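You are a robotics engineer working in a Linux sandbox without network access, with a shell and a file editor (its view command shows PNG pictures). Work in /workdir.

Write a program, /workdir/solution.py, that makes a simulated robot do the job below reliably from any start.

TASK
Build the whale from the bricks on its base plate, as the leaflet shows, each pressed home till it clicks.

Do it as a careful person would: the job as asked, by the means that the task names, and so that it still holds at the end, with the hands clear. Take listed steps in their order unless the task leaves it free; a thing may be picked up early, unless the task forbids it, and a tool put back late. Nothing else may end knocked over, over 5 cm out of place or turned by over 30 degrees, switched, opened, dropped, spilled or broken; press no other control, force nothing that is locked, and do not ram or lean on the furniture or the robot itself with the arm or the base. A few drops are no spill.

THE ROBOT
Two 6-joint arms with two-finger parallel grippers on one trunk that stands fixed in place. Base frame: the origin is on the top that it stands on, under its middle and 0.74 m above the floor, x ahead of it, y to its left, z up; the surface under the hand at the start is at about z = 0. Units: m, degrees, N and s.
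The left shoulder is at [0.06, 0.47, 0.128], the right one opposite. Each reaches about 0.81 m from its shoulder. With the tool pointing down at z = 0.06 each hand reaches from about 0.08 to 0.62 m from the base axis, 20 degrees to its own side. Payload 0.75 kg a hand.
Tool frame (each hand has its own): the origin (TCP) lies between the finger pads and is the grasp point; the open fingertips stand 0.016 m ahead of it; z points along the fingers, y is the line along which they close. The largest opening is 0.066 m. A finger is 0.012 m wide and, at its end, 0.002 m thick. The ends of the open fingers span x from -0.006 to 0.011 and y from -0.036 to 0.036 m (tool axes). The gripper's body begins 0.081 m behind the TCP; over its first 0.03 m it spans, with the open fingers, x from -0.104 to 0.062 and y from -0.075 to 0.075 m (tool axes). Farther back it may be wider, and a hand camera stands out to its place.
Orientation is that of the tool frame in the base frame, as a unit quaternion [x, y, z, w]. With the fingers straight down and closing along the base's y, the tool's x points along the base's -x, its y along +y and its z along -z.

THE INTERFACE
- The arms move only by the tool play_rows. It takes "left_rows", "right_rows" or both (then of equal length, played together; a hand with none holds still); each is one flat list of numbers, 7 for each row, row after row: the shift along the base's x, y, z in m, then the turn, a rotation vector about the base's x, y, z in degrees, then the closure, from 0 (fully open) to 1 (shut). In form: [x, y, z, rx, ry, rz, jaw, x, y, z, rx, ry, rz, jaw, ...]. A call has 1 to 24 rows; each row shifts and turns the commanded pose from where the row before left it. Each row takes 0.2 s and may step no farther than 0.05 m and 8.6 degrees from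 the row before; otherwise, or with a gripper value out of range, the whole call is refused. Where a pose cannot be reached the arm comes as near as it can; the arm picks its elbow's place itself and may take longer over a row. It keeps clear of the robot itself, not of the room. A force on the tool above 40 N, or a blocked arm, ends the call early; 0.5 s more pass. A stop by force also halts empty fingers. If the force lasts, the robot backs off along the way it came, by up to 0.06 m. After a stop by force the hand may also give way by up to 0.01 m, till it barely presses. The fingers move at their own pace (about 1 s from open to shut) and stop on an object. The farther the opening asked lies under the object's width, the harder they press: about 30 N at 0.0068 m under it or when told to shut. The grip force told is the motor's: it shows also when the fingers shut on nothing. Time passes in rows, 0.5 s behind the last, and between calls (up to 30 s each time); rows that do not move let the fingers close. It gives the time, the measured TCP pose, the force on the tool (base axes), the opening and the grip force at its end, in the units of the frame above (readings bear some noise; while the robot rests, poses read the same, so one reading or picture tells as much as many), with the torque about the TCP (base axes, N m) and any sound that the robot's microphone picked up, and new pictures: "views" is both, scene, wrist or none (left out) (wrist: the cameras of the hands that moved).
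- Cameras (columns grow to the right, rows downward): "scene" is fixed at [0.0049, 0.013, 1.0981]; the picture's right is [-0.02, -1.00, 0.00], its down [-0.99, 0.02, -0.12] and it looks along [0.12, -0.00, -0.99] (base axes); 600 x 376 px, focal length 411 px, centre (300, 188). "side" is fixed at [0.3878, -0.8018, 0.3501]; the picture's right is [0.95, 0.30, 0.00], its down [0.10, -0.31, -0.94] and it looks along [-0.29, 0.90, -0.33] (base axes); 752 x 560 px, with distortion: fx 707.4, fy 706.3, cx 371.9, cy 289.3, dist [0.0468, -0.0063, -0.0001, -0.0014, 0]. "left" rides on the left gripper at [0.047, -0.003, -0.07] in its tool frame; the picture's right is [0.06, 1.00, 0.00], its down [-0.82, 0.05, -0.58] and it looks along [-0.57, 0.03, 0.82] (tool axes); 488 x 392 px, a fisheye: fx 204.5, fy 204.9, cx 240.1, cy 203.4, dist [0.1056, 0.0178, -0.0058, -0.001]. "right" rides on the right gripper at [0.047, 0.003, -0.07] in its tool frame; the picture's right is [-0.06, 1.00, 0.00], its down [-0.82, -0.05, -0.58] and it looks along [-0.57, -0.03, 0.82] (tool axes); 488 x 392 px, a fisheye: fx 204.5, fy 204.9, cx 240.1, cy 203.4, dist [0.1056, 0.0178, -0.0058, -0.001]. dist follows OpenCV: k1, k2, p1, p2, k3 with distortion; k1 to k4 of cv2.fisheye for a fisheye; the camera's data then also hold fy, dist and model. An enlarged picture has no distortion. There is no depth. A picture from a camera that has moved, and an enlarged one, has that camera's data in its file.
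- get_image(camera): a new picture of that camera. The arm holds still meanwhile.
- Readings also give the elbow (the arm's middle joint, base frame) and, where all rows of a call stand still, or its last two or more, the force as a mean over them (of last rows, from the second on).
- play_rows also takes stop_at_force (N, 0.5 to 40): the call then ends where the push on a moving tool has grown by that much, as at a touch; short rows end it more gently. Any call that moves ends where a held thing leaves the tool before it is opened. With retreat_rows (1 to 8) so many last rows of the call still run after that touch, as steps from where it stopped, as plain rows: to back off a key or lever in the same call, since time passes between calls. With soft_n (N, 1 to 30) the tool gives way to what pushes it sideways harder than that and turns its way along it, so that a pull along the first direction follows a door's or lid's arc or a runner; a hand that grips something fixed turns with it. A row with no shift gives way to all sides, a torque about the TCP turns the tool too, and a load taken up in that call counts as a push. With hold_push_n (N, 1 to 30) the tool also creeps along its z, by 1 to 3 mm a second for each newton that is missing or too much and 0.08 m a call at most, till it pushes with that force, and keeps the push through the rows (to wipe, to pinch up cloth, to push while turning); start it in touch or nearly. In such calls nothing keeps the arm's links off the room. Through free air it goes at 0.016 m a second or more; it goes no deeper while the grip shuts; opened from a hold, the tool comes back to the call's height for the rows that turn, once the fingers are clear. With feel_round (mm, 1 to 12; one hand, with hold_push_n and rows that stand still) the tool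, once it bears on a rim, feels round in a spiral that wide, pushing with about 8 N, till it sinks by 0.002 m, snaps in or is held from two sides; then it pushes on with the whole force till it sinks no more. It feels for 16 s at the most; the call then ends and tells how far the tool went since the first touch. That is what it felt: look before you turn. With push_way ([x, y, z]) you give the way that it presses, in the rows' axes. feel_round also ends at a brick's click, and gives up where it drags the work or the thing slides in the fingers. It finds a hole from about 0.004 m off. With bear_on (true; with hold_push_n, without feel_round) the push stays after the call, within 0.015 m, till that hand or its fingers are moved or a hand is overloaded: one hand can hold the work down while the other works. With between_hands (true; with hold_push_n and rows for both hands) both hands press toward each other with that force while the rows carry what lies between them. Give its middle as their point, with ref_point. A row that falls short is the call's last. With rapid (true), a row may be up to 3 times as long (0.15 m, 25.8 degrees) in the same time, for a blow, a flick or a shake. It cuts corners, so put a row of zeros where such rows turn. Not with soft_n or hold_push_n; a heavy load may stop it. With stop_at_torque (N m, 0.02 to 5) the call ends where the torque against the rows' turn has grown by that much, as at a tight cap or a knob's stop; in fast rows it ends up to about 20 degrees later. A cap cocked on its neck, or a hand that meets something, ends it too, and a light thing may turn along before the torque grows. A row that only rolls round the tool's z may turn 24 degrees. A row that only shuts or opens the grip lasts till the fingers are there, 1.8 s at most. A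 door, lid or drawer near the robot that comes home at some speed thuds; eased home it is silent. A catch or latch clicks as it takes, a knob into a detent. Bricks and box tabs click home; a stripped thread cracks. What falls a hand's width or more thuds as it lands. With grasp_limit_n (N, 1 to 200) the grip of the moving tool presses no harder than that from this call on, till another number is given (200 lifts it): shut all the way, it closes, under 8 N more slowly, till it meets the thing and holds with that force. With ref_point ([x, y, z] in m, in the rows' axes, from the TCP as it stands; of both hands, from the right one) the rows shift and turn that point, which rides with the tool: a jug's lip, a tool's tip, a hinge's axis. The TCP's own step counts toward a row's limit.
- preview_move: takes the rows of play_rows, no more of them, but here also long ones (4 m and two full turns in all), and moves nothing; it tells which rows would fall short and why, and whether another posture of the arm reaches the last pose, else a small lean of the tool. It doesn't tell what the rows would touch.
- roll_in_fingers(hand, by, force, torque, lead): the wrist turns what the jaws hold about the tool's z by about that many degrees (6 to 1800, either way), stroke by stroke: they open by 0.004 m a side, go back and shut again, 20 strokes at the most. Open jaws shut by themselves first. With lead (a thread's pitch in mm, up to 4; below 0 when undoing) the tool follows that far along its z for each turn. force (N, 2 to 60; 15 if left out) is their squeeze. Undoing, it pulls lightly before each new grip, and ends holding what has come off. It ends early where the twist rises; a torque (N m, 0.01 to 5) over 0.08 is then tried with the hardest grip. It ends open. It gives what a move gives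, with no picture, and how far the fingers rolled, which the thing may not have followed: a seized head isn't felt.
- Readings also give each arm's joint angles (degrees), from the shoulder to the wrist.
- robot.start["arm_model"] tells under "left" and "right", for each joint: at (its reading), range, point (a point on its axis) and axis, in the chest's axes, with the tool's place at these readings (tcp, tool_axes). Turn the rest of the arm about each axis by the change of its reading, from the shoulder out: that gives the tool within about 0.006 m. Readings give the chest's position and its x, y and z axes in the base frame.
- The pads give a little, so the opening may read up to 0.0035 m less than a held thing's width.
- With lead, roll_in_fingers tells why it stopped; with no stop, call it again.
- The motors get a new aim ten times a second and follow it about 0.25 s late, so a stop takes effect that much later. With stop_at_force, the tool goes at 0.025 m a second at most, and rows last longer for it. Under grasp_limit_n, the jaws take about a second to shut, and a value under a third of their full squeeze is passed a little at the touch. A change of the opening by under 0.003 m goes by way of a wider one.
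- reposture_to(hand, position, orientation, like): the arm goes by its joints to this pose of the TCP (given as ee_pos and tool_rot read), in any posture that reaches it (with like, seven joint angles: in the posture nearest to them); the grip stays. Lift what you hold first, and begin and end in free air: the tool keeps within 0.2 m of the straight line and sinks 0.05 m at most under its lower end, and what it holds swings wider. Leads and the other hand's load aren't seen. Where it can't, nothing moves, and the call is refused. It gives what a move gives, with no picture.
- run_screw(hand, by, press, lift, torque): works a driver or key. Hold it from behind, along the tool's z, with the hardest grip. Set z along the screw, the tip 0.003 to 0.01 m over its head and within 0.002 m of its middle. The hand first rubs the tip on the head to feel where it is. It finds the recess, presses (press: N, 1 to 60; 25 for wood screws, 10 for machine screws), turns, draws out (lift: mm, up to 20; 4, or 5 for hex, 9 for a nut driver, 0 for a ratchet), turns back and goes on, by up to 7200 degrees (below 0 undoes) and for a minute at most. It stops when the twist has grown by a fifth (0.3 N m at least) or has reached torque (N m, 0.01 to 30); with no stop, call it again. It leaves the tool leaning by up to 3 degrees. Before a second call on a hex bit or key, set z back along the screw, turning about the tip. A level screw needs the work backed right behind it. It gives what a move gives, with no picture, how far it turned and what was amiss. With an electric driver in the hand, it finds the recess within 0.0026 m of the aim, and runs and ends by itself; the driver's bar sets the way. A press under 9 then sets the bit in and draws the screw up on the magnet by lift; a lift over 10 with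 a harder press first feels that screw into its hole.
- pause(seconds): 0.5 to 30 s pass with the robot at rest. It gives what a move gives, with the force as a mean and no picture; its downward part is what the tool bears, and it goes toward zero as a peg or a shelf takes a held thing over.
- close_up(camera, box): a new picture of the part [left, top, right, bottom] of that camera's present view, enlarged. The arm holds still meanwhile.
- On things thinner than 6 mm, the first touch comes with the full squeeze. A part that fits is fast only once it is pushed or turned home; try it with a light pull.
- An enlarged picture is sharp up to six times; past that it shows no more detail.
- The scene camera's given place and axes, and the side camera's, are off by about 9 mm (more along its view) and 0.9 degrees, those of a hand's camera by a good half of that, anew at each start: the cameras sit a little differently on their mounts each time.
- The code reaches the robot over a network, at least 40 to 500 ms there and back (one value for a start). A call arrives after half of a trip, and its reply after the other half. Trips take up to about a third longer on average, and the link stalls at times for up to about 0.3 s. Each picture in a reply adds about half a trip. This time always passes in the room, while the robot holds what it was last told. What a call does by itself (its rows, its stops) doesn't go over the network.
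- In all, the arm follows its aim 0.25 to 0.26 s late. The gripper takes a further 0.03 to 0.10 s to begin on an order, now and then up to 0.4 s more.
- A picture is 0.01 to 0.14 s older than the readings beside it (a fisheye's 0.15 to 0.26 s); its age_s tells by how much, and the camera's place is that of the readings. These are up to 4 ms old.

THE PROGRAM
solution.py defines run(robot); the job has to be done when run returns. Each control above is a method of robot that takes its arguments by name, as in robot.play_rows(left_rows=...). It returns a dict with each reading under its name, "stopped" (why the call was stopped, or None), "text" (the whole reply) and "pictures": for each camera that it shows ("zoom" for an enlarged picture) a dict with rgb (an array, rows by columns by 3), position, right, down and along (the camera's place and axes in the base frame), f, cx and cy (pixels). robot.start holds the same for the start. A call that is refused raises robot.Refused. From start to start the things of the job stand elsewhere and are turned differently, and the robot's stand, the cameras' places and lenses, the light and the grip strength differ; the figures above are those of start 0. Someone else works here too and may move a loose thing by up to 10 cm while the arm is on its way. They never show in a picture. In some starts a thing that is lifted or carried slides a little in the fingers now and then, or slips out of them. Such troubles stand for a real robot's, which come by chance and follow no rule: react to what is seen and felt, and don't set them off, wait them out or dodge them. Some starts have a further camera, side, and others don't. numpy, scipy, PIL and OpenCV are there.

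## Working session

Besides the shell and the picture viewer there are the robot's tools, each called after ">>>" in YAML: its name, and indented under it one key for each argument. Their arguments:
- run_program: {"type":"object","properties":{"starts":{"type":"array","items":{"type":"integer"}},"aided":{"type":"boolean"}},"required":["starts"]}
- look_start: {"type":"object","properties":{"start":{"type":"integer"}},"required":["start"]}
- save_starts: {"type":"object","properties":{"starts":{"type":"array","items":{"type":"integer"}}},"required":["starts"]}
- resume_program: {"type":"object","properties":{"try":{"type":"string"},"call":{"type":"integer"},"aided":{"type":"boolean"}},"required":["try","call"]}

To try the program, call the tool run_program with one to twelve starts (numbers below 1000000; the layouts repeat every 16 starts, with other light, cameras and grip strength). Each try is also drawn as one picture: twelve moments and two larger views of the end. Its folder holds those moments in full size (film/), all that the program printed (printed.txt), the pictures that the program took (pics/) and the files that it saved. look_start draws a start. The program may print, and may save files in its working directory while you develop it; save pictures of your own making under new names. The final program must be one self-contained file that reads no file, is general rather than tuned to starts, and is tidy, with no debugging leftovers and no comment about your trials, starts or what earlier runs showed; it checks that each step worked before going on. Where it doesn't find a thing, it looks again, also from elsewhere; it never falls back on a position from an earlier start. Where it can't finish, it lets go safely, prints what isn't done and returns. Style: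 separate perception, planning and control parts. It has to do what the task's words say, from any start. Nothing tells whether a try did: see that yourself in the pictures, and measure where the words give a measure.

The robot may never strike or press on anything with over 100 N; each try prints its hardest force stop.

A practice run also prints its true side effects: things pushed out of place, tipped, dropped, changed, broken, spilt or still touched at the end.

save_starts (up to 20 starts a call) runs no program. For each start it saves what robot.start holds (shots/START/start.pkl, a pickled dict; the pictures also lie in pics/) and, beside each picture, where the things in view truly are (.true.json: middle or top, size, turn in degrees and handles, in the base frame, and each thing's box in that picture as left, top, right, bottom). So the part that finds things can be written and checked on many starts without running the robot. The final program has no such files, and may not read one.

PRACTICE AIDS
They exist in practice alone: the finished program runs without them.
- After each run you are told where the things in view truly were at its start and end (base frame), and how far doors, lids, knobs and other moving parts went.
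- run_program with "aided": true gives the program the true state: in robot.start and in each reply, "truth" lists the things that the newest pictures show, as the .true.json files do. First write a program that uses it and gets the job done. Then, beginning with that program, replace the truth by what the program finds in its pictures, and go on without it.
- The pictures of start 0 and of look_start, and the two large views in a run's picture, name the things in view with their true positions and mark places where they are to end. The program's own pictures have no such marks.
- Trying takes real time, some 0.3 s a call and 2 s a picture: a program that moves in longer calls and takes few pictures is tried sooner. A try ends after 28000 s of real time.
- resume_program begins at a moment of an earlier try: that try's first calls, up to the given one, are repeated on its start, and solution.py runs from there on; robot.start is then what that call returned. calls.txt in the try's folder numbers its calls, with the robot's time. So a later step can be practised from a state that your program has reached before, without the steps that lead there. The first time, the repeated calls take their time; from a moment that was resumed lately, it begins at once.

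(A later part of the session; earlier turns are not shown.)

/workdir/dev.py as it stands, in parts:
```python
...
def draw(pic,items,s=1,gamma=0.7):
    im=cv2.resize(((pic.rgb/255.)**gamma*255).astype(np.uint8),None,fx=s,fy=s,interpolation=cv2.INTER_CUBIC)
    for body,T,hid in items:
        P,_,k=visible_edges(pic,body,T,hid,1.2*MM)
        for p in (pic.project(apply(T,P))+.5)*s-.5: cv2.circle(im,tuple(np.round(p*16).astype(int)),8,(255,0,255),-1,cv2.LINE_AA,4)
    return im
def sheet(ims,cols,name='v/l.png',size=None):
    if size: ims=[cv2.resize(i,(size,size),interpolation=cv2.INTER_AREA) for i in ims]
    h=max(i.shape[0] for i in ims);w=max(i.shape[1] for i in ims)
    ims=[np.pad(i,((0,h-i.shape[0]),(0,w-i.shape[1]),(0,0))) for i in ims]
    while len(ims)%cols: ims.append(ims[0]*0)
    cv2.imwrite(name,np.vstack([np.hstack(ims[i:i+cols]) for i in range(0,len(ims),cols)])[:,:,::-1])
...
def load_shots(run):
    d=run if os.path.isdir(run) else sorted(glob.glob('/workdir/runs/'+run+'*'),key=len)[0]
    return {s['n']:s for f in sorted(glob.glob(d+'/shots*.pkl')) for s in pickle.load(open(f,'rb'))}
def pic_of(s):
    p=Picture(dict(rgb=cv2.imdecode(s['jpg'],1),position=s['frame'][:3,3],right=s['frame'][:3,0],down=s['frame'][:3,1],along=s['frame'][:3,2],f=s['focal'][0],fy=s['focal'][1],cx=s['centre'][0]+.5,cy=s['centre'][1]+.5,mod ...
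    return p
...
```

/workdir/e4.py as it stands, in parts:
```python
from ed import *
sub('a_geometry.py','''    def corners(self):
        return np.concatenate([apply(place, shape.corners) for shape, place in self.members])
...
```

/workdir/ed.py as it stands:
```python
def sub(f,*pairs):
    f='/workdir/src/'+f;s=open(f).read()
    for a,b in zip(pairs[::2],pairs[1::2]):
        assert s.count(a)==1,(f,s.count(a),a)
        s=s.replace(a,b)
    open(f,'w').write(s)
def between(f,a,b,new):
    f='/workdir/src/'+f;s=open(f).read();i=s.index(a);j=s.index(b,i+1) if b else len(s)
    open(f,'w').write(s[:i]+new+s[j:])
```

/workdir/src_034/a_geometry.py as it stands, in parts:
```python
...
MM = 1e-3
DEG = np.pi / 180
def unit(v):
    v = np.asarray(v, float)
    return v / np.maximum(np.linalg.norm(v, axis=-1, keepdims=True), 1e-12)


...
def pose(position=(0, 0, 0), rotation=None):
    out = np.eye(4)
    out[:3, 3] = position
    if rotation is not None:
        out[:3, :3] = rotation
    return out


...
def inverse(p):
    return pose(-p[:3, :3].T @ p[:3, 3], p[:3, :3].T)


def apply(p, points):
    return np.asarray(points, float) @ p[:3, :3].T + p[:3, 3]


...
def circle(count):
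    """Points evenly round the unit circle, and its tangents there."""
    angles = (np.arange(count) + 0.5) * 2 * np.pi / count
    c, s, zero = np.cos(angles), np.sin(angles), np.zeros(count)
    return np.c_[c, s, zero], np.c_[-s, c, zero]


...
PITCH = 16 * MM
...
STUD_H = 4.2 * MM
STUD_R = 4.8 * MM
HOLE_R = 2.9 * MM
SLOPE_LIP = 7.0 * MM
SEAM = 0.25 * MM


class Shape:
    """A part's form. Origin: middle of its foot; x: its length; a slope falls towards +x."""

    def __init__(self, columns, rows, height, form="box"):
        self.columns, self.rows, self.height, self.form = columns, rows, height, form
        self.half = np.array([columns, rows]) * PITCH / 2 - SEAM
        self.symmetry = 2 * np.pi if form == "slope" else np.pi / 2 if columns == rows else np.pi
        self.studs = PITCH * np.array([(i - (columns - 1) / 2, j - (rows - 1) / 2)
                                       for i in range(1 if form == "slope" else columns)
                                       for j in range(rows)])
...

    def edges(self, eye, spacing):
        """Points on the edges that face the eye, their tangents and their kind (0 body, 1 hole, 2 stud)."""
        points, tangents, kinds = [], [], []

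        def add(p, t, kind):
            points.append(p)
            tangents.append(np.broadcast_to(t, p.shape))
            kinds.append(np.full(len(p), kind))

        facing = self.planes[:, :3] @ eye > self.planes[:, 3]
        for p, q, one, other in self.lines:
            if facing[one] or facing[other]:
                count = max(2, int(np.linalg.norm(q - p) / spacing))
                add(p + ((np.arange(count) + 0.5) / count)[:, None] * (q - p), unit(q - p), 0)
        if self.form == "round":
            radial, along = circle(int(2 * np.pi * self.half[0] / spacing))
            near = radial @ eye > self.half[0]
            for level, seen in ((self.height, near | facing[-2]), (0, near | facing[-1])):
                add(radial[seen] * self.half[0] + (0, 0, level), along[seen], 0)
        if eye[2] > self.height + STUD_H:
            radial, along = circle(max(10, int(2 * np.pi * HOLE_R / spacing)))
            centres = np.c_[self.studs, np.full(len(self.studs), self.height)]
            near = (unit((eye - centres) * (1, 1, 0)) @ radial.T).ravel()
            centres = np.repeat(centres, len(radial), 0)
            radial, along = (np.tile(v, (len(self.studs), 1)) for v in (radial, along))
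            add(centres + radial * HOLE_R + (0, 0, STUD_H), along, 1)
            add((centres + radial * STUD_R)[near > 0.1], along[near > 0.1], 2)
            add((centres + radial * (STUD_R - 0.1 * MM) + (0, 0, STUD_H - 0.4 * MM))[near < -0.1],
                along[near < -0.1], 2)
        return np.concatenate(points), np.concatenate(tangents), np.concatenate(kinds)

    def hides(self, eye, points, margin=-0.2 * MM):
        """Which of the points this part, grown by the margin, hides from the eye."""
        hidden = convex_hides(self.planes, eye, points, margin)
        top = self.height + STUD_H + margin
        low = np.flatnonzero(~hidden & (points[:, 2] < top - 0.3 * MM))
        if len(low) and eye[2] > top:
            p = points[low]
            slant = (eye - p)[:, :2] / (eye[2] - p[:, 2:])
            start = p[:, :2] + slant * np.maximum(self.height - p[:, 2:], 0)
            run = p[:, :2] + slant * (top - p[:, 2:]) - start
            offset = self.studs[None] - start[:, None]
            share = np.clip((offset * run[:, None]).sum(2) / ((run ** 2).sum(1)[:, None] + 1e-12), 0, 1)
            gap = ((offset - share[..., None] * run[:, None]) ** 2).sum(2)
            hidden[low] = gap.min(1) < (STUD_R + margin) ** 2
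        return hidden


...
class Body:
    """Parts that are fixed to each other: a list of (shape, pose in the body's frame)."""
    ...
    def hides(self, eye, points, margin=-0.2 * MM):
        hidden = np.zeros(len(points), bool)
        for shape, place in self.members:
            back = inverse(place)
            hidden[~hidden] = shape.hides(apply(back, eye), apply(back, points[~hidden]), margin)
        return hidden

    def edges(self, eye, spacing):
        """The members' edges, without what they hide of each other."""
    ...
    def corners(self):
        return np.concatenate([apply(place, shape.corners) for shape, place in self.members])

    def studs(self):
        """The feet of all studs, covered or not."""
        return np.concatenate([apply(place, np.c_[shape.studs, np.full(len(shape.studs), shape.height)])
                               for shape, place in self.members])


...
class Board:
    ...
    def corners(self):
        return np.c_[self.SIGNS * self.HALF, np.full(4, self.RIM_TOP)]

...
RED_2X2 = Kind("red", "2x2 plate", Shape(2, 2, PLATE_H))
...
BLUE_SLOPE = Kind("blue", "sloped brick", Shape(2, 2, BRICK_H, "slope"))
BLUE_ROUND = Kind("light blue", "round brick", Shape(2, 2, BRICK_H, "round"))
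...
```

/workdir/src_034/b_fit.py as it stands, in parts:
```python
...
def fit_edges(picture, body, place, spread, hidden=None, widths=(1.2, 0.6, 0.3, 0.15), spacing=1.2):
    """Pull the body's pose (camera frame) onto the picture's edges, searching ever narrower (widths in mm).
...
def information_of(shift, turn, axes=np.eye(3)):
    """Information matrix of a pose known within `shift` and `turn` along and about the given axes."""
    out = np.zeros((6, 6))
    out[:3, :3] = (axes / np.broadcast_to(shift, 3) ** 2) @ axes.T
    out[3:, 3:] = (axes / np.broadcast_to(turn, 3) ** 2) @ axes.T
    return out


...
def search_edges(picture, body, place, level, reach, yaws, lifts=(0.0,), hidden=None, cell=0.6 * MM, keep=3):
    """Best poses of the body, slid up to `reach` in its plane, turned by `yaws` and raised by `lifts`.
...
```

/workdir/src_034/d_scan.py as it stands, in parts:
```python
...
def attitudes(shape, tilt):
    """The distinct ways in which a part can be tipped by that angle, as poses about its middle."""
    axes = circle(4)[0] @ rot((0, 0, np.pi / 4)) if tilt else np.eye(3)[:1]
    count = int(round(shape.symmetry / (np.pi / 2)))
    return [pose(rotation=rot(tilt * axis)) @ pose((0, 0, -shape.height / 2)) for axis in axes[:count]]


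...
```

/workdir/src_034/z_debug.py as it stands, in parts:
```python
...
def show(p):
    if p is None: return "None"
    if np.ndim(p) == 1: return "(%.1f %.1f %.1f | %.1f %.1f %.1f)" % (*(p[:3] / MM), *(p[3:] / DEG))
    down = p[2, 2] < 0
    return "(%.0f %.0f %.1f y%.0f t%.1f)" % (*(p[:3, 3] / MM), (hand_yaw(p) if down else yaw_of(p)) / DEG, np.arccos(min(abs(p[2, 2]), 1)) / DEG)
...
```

View /workdir/v/l.png

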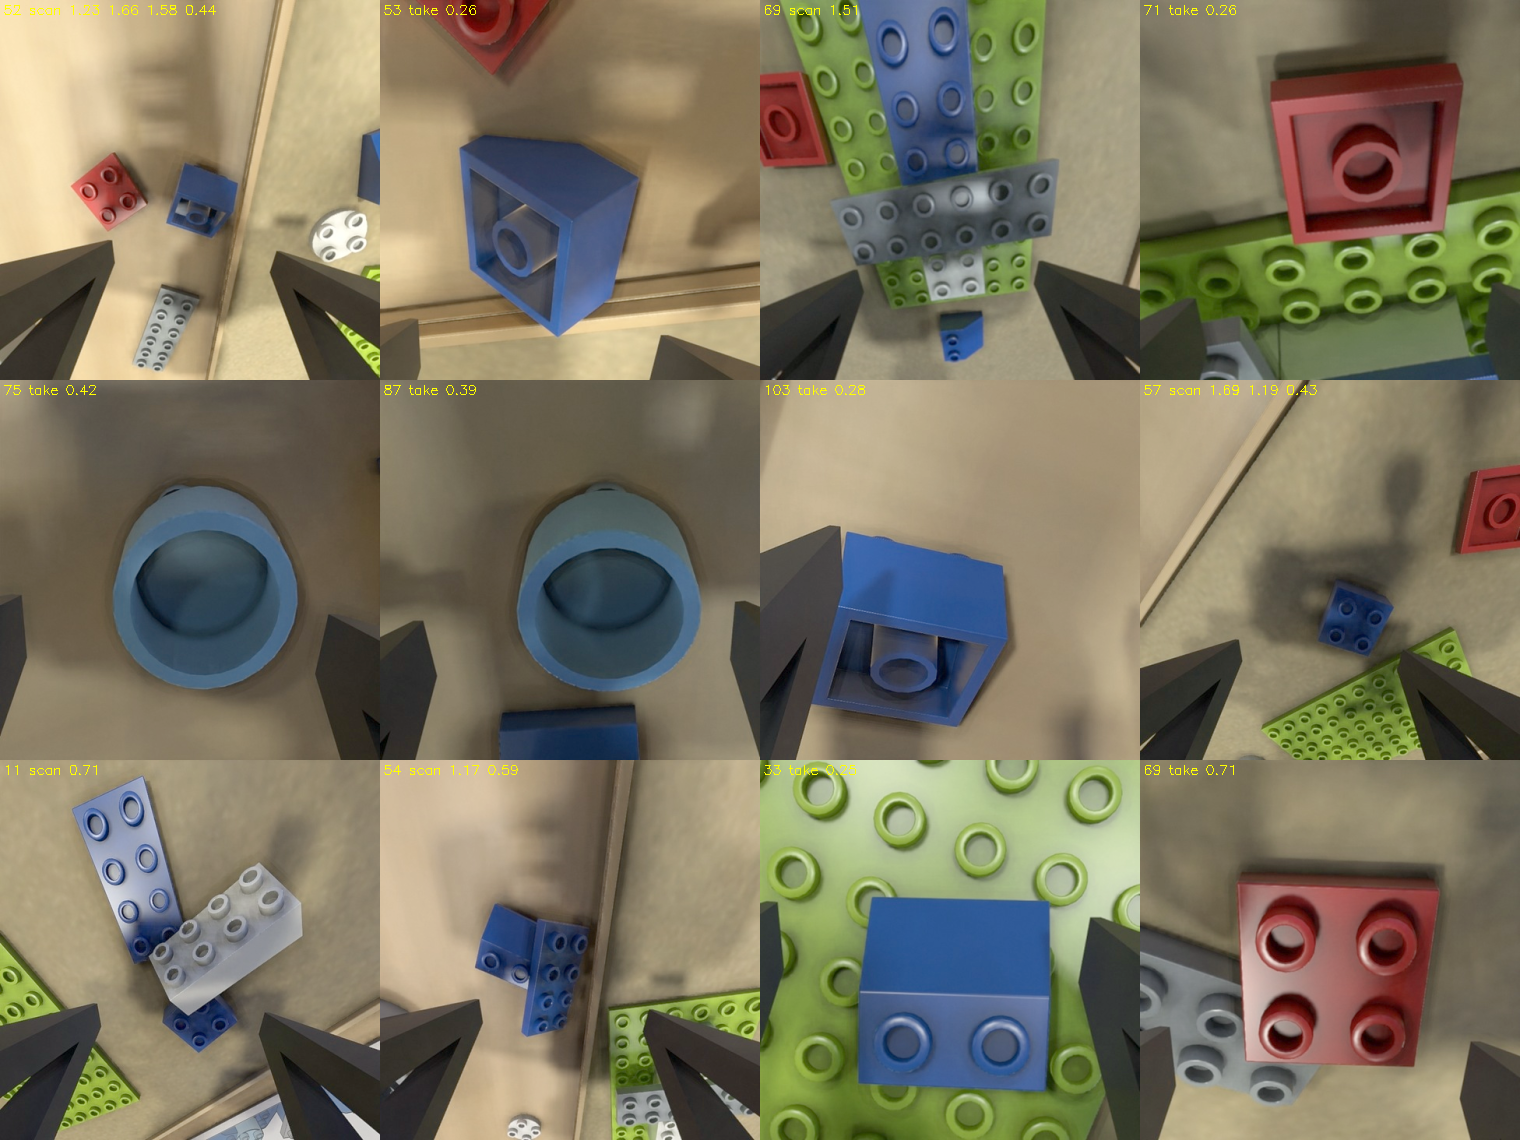

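```bash
cd /workdir && sed -n 1,94p src/a_geometry.py | grep -v '^$' | head -80; python3 - <<'E'
from ed import *
sub('a_geometry.py','''HOLE_R = 2.9 * MM
''','''HOLE_R = 2.9 * MM
TUBE_RADII = np.array([4.4, 6.5]) * MM
WALL = 2.9 * MM
''')
between('a_geometry.py','''    def edges(self, eye, spacing):
        """Points on the edges that face the eye, their''','''    def hides(self, eye, points, margin=-0.2 * MM):
        """Which of the points this part''','''    def edges(self, eye, spacing):
        """Points on the edges that face the eye, their tangents and their kind (0 body, 1 hole, 2 stud)."""
        found = [(*edge, 0) for edge in self._outer_edges(eye, spacing) + self._hollow_edges(eye, spacing)]
        found += self._stud_edges(eye, spacing)
        points, tangents, kinds = zip(*found)
        return np.concatenate(points), np.concatenate(tangents), np.repeat(kinds, [len(p) for p in points])

    def _outer_edges(self, eye, spacing):
        facing = self.planes[:, :3] @ eye > self.planes[:, 3]
        found = [line_edge(p, q, spacing) for p, q, one, other in self.lines if facing[one] or facing[other]]
        if self.form == "round":
            radius = self.half[0]
            radial, along = circle(int(2 * np.pi * radius / spacing))
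            near = radial @ eye > radius
            for level, seen in ((self.height, near | facing[-2]), (0, near | facing[-1])):
                found.append((radial[seen] * radius + (0, 0, level), along[seen]))
            limbs = radial[near != np.roll(near, 1)] * radius
            found += [line_edge(foot, foot + (0, 0, self.height), spacing) for foot in limbs]
        return found

    def _hollow_edges(self, eye, spacing):
        """What shows from below: the inside of the wall, and the tubes that grip the studs."""
        if eye[2] > 0:
            return []
        if self.form == "round":
            return [ring_edge((0, 0, 0), self.half[0] - WALL, spacing)]
        inner = np.c_[self.outline - WALL * np.sign(self.outline), np.zeros(4)]
        tubes = itertools.product(*(PITCH * (np.arange(1, count) - count / 2) for count in (self.columns, self.rows)))
        return ([line_edge(p, q, spacing) for p, q in zip(inner, np.roll(inner, 1, 0))]
                + [ring_edge((x, y, 0), radius, spacing) for x, y in tubes for radius in TUBE_RADII])

    def _stud_edges(self, eye, spacing):
        radial, along = circle(max(10, int(2 * np.pi * HOLE_R / spacing)))
        feet = np.c_[self.studs, np.full(len(self.studs), self.height)]
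        towards = (unit((eye - feet) * (1, 1, 0)) @ radial.T).ravel()
        near, far, feet = towards > 0.1, towards < -0.1, np.repeat(feet, len(radial), 0)
        radial, along = (np.tile(v, (len(self.studs), 1)) for v in (radial, along))
        rims = feet + radial * (STUD_R - 0.1 * MM) + (0, 0, STUD_H - 0.4 * MM)
        if eye[2] < self.height + STUD_H:
            return [(rims[near], along[near], 2)]
        return [(feet + radial * HOLE_R + (0, 0, STUD_H), along, 1),
                ((feet + radial * STUD_R)[near], along[near], 2), (rims[far], along[far], 2)]

''')
sub('a_geometry.py','''class Shape:
''','''def line_edge(start, end, spacing):
    """Points along a straight edge, and their tangents."""
    count = max(2, int(np.linalg.norm(end - start) / spacing))
    return start + ((np.arange(count) + 0.5) / count)[:, None] * (end - start), np.tile(unit(end - start), (count, 1))


def ring_edge(middle, radius, spacing):
    radial, along = circle(int(2 * np.pi * radius / spacing))
    return middle + radius * radial, along


class Shape:
''')
E
cat > t55.py <<'E'
from dev import *
import dev
ims=[]
for run,n,kind,tilts in (('031_start1',71,RED_2X2,(180,)),('031_start13',75,BLUE_ROUND,(180,)),('031_start13',87,BLUE_ROUND,(180,)),('031_start16',103,BLUE_SLOPE,(145,)),('031_start92',53,BLUE_SLOPE,(145,))):
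    s=load_shots(run)[n];p=pic_of(s);sh=kind.shape
    mid=apply(p.frame@s['items'][0][2],(0,0,sh.height/2+3*MM));st=[]
    for t in tilts:
        for a in attitudes(sh,t*DEG):
            b=Body([(sh,a)]);st+=[(sc,pl@a) for sc,pl in search_edges(p,b,inverse(p.frame)@pose(mid),.7*b.corners()[:,2].max(),15*MM,np.arange(0,6.28,.2),cell=1.1*MM,keep=3)]
    st.sort(key=lambda i:-i[0])
    f=max((fit_edges(p,kind.body,T,information_of(8*MM,10*DEG),widths=(2.5,1.5,1,.6,.3,.15)) for _,T in st[:12]),key=lambda f:f.score)
    print(run,n,'%.2f'%f.score,f.count,show(p.frame@f.pose),(p.frame@f.pose)[2,2].round(2))
    def sc(): return fit_edges(p,kind.body,f.pose,information_of(8*MM,10*DEG),widths=(.3,.15)).score
    o=[]
    for w in (2.4,2.6,2.8,3,3.2,3.4): dev.WALL=w*MM;o.append(sc())
    dev.WALL=2.9*MM;print(' wall',np.array(o));o=[]
    for w in (4.0,4.2,4.4,4.6,4.8,5): dev.TUBE_RADII=np.array([w,6.5])*MM;o.append(sc())
    print(' inner',np.array(o));o=[]
    for w in (6.1,6.3,6.5,6.7,6.9): dev.TUBE_RADII=np.array([4.4,w])*MM;o.append(sc())
    print(' outer',np.array(o));dev.TUBE_RADII=np.array([4.4,6.5])*MM
    ims.append(draw(p,[(kind.body,f.pose,None)]))
sheet(ims,3,size=480)
E
OMP_NUM_THREADS=1 python3 t55.py
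```

```text
"""Builds the whale of the leaflet from loose bricks, with two arms.
Perception  fits the known forms of the parts to the edges in the pictures. The overhead camera maps the table;
            the hands' cameras identify each part and measure it, in the fingers too, against the base plate.
Planning    chooses the arm, the grasp and the route, and a spot to hand a part over where no arm can do it alone.
Control     takes a part, sets it lightly on the studs until it is seen to lie right, and presses it until it is
            heard to click and seen to be down. After a setback it looks again and goes on from where the part is.
"""
import copy
import itertools
import cv2
import numpy as np
from scipy.spatial.transform import Rotation
# =============================================================================
# Geometry: poses are 4x4 matrices, lengths are metres, angles are radians
# =============================================================================
MM = 1e-3
DEG = np.pi / 180
def unit(v):
    v = np.asarray(v, float)
    return v / np.maximum(np.linalg.norm(v, axis=-1, keepdims=True), 1e-12)
def wrap(angle, period=2 * np.pi):
    return (angle + period / 2) % period - period / 2
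def rot(vector):
    return cv2.Rodrigues(np.asarray(vector, float))[0]
def rotvec(matrix):
    return Rotation.from_matrix(matrix).as_rotvec()
def pose(position=(0, 0, 0), rotation=None):
    out = np.eye(4)
    out[:3, 3] = position
    if rotation is not None:
        out[:3, :3] = rotation
    return out
def flat_pose(x, y, z, yaw=0.0):
    return pose((x, y, z), rot((0, 0, yaw)))
def inverse(p):
    return pose(-p[:3, :3].T @ p[:3, 3], p[:3, :3].T)
def apply(p, points):
    return np.asarray(points, float) @ p[:3, :3].T + p[:3, 3]
def yaw_of(p):
    return np.arctan2(p[1, 0], p[0, 0])
def tilt_of(p):
    return np.arccos(np.clip(p[2, 2], -1, 1))
def nudged(p, step):
    """The pose shifted by step[:3] and turned about its own origin by step[3:] (outer axes)."""
    return pose(p[:3, 3] + step[:3], rot(step[3:]) @ p[:3, :3])
def difference(a, b):
    """The step that nudges pose b onto pose a."""
    return np.r_[a[:3, 3] - b[:3, 3], rotvec(a[:3, :3] @ b[:3, :3].T)]
def raised(place, height):
    return pose((0, 0, height)) @ place
def upright(place, z=None):
    return flat_pose(place[0, 3], place[1, 3], place[2, 3] if z is None else z, yaw_of(place))
def circle(count):
    """Points evenly round the unit circle, and its tangents there."""
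    angles = (np.arange(count) + 0.5) * 2 * np.pi / count
    c, s, zero = np.cos(angles), np.sin(angles), np.zeros(count)
    return np.c_[c, s, zero], np.c_[-s, c, zero]
031_start1 71 0.46 281 (380 -134 20.2 y-98 t2.7) -1.0
 wall [0.51 0.45 0.48 0.47 0.45 0.43]
 inner [0.48 0.48 0.47 0.47 0.46 0.45]
 outer [0.52 0.49 0.47 0.47 0.46]
031_start13 75 0.79 216 (134 -23 22.3 y-45 t0.3) -1.0
 wall [0.51 0.58 0.71 0.84 0.75 0.62]
 inner [0.79 0.79 0.79 0.79 0.79 0.79]
 outer [0.79 0.79 0.79 0.79 0.79]
031_start13 87 0.74 221 (135 -20 23.5 y105 t0.4) -1.0
 wall [0.49 0.53 0.71 0.74 0.72 0.56]
 inner [0.7 0.7 0.7 0.7 0.7 0.7]
 outer [0.7 0.7 0.7 0.7 0.7]
031_start16 103 0.67 343 (319 466 11.3 y-174 t40.8) -0.76
 wall [0.57 0.61 0.67 0.66 0.64 0.61]
 inner [0.67 0.67 0.68 0.7  0.71 0.68]
 outer [0.63 0.65 0.68 0.66 0.63]
031_start92 53 0.72 337 (182 111 16.1 y76 t40.7) -0.76
 wall [0.59 0.67 0.7  0.71 0.66 0.61]
 inner [0.69 0.69 0.71 0.74 0.74 0.7 ]
 outer [0.65 0.68 0.71 0.69 0.66]
```

View /workdir/v/l.png

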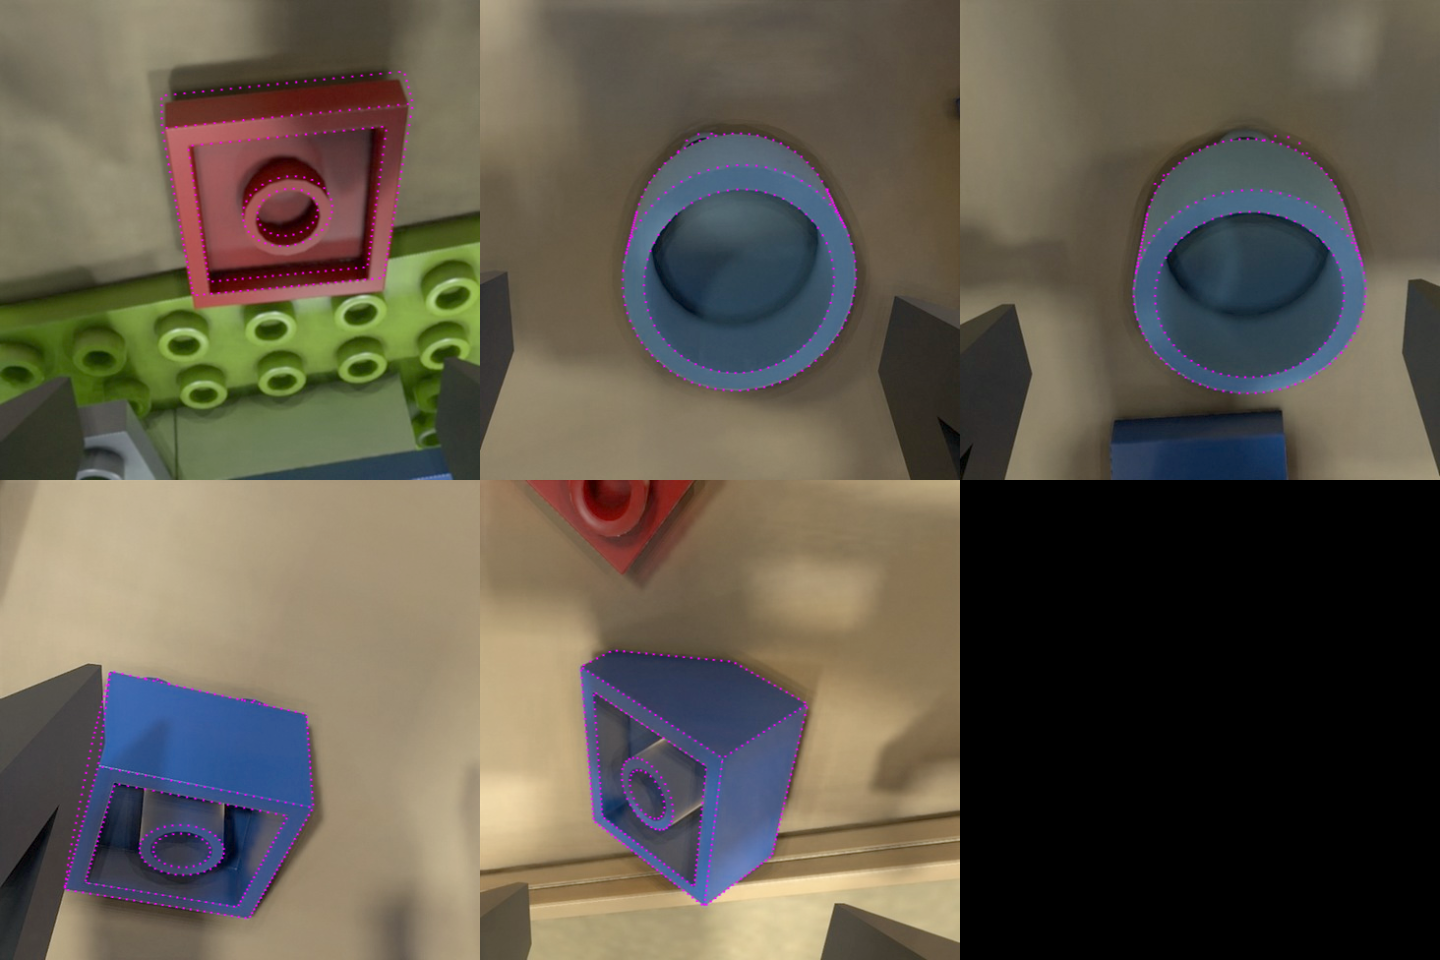

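```bash
cd /workdir && ls && wc -l src/*.py solution.py && cmp solution.py sol_034.py && echo same && cat build.sh
```

```text
__pycache__
base0.py
build.sh
dev.py
e1.py
e2.py
e3.py
e4.py
e5.py
e6.py
e7.py
e8.py
e9.py
ed.py
exp1.py
exp1b.py
kin0.py
lg.sh
lint.py
ov.py
ov0.py
ovd.py
ovp.py
ovx.py
pics
plot.py
rp.py
runs
shots
sol_030.py
sol_032.py
sol_034.py
solution.py
src
src_025
src_029
src_030
src_032
src_034
start0
t1.py
t10.py
t11.py
t12.py
t13.py
t14.py
t15.py
t16.py
t17.py
t18.py
t19.py
t2.py
t20.py
t21.py
t22.py
t23.py
t24.py
t25.py
t26.py
t27.py
t28.py
t29.py
t3.py
t30.py
t31.py
t32.py
t33.py
t34.py
t35.py
t36.py
t36_0.pkl
t36_1.pkl
t37.py
t38.py
t39.py
t4.py
t40.py
t41.py
t42.py
t43.py
t44.py
t45.py
t46.py
t47.py
t48.py
t49.py
t5.py
t50.py
t51.py
t52.py
t53.py
t54.py
t55.py
t6.py
t7.py
t8.py
t9.py
v
vs.py
   357 src/a_geometry.py
   181 src/b_fit.py
   160 src/c_hand.py
   452 src/d_scan.py
   167 src/e_table.py
   488 src/f_plan.py
   269 src/g_arm.py
   224 src/h_look.py
   262 src/i_handle.py
   206 src/j_build.py
    26 src/z_debug.py
  2689 solution.py
  5481 total
same
#!/bin/bash
cd /workdir
if [ "$1" = final ]; then cat src/[a-y]_*.py | grep -v '#DBG$' > solution.py
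else cat src/[a-z]_*.py $1 > solution.py; fi
python3 -m py_compile solution.py && wc -l solution.py
```

```bash
cd /workdir && diff -r src src_034 | head -200
```

```text
diff -r src/a_geometry.py src_034/a_geometry.py
111,112d110
< TUBE_RADII = np.array([4.4, 6.5]) * MM
< WALL = 2.9 * MM
117,127d114
< def line_edge(start, end, spacing):
<     """Points along a straight edge, and their tangents."""
<     count = max(2, int(np.linalg.norm(end - start) / spacing))
<     return start + ((np.arange(count) + 0.5) / count)[:, None] * (end - start), np.tile(unit(end - start), (count, 1))
< 
< 
< def ring_edge(middle, radius, spacing):
<     radial, along = circle(int(2 * np.pi * radius / spacing))
<     return middle + radius * radial, along
< 
< 
165,168c152,157
<         found = [(*edge, 0) for edge in self._outer_edges(eye, spacing) + self._hollow_edges(eye, spacing)]
<         found += self._stud_edges(eye, spacing)
<         points, tangents, kinds = zip(*found)
<         return np.concatenate(points), np.concatenate(tangents), np.repeat(kinds, [len(p) for p in points])
---
>         points, tangents, kinds = [], [], []
> 
>         def add(p, t, kind):
>             points.append(p)
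>             tangents.append(np.broadcast_to(t, p.shape))
>             kinds.append(np.full(len(p), kind))
170d158
<     def _outer_edges(self, eye, spacing):
172c160,163
<         found = [line_edge(p, q, spacing) for p, q, one, other in self.lines if facing[one] or facing[other]]
---
>         for p, q, one, other in self.lines:
>             if facing[one] or facing[other]:
>                 count = max(2, int(np.linalg.norm(q - p) / spacing))
>                 add(p + ((np.arange(count) + 0.5) / count)[:, None] * (q - p), unit(q - p), 0)
174,176c165,166
<             radius = self.half[0]
<             radial, along = circle(int(2 * np.pi * radius / spacing))
<             near = radial @ eye > radius
---
>             radial, along = circle(int(2 * np.pi * self.half[0] / spacing))
>             near = radial @ eye > self.half[0]
178,204c168,179
<                 found.append((radial[seen] * radius + (0, 0, level), along[seen]))
<             limbs = radial[near != np.roll(near, 1)] * radius
<             found += [line_edge(foot, foot + (0, 0, self.height), spacing) for foot in limbs]
<         return found
< 
<     def _hollow_edges(self, eye, spacing):
<         """What shows from below: the inside of the wall, and the tubes that grip the studs."""
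<         if eye[2] > 0:
<             return []
<         if self.form == "round":
<             return [ring_edge((0, 0, 0), self.half[0] - WALL, spacing)]
<         inner = np.c_[self.outline - WALL * np.sign(self.outline), np.zeros(4)]
<         tubes = itertools.product(*(PITCH * (np.arange(1, count) - count / 2) for count in (self.columns, self.rows)))
<         return ([line_edge(p, q, spacing) for p, q in zip(inner, np.roll(inner, 1, 0))]
<                 + [ring_edge((x, y, 0), radius, spacing) for x, y in tubes for radius in TUBE_RADII])
< 
<     def _stud_edges(self, eye, spacing):
<         radial, along = circle(max(10, int(2 * np.pi * HOLE_R / spacing)))
<         feet = np.c_[self.studs, np.full(len(self.studs), self.height)]
<         towards = (unit((eye - feet) * (1, 1, 0)) @ radial.T).ravel()
<         near, far, feet = towards > 0.1, towards < -0.1, np.repeat(feet, len(radial), 0)
<         radial, along = (np.tile(v, (len(self.studs), 1)) for v in (radial, along))
<         rims = feet + radial * (STUD_R - 0.1 * MM) + (0, 0, STUD_H - 0.4 * MM)
<         if eye[2] < self.height + STUD_H:
<             return [(rims[near], along[near], 2)]
<         return [(feet + radial * HOLE_R + (0, 0, STUD_H), along, 1),
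<                 ((feet + radial * STUD_R)[near], along[near], 2), (rims[far], along[far], 2)]
---
>                 add(radial[seen] * self.half[0] + (0, 0, level), along[seen], 0)
>         if eye[2] > self.height + STUD_H:
>             radial, along = circle(max(10, int(2 * np.pi * HOLE_R / spacing)))
>             centres = np.c_[self.studs, np.full(len(self.studs), self.height)]
>             near = (unit((eye - centres) * (1, 1, 0)) @ radial.T).ravel()
>             centres = np.repeat(centres, len(radial), 0)
>             radial, along = (np.tile(v, (len(self.studs), 1)) for v in (radial, along))
>             add(centres + radial * HOLE_R + (0, 0, STUD_H), along, 1)
>             add((centres + radial * STUD_R)[near > 0.1], along[near > 0.1], 2)
>             add((centres + radial * (STUD_R - 0.1 * MM) + (0, 0, STUD_H - 0.4 * MM))[near < -0.1],
>                 along[near < -0.1], 2)
>         return np.concatenate(points), np.concatenate(tangents), np.concatenate(kinds)
```

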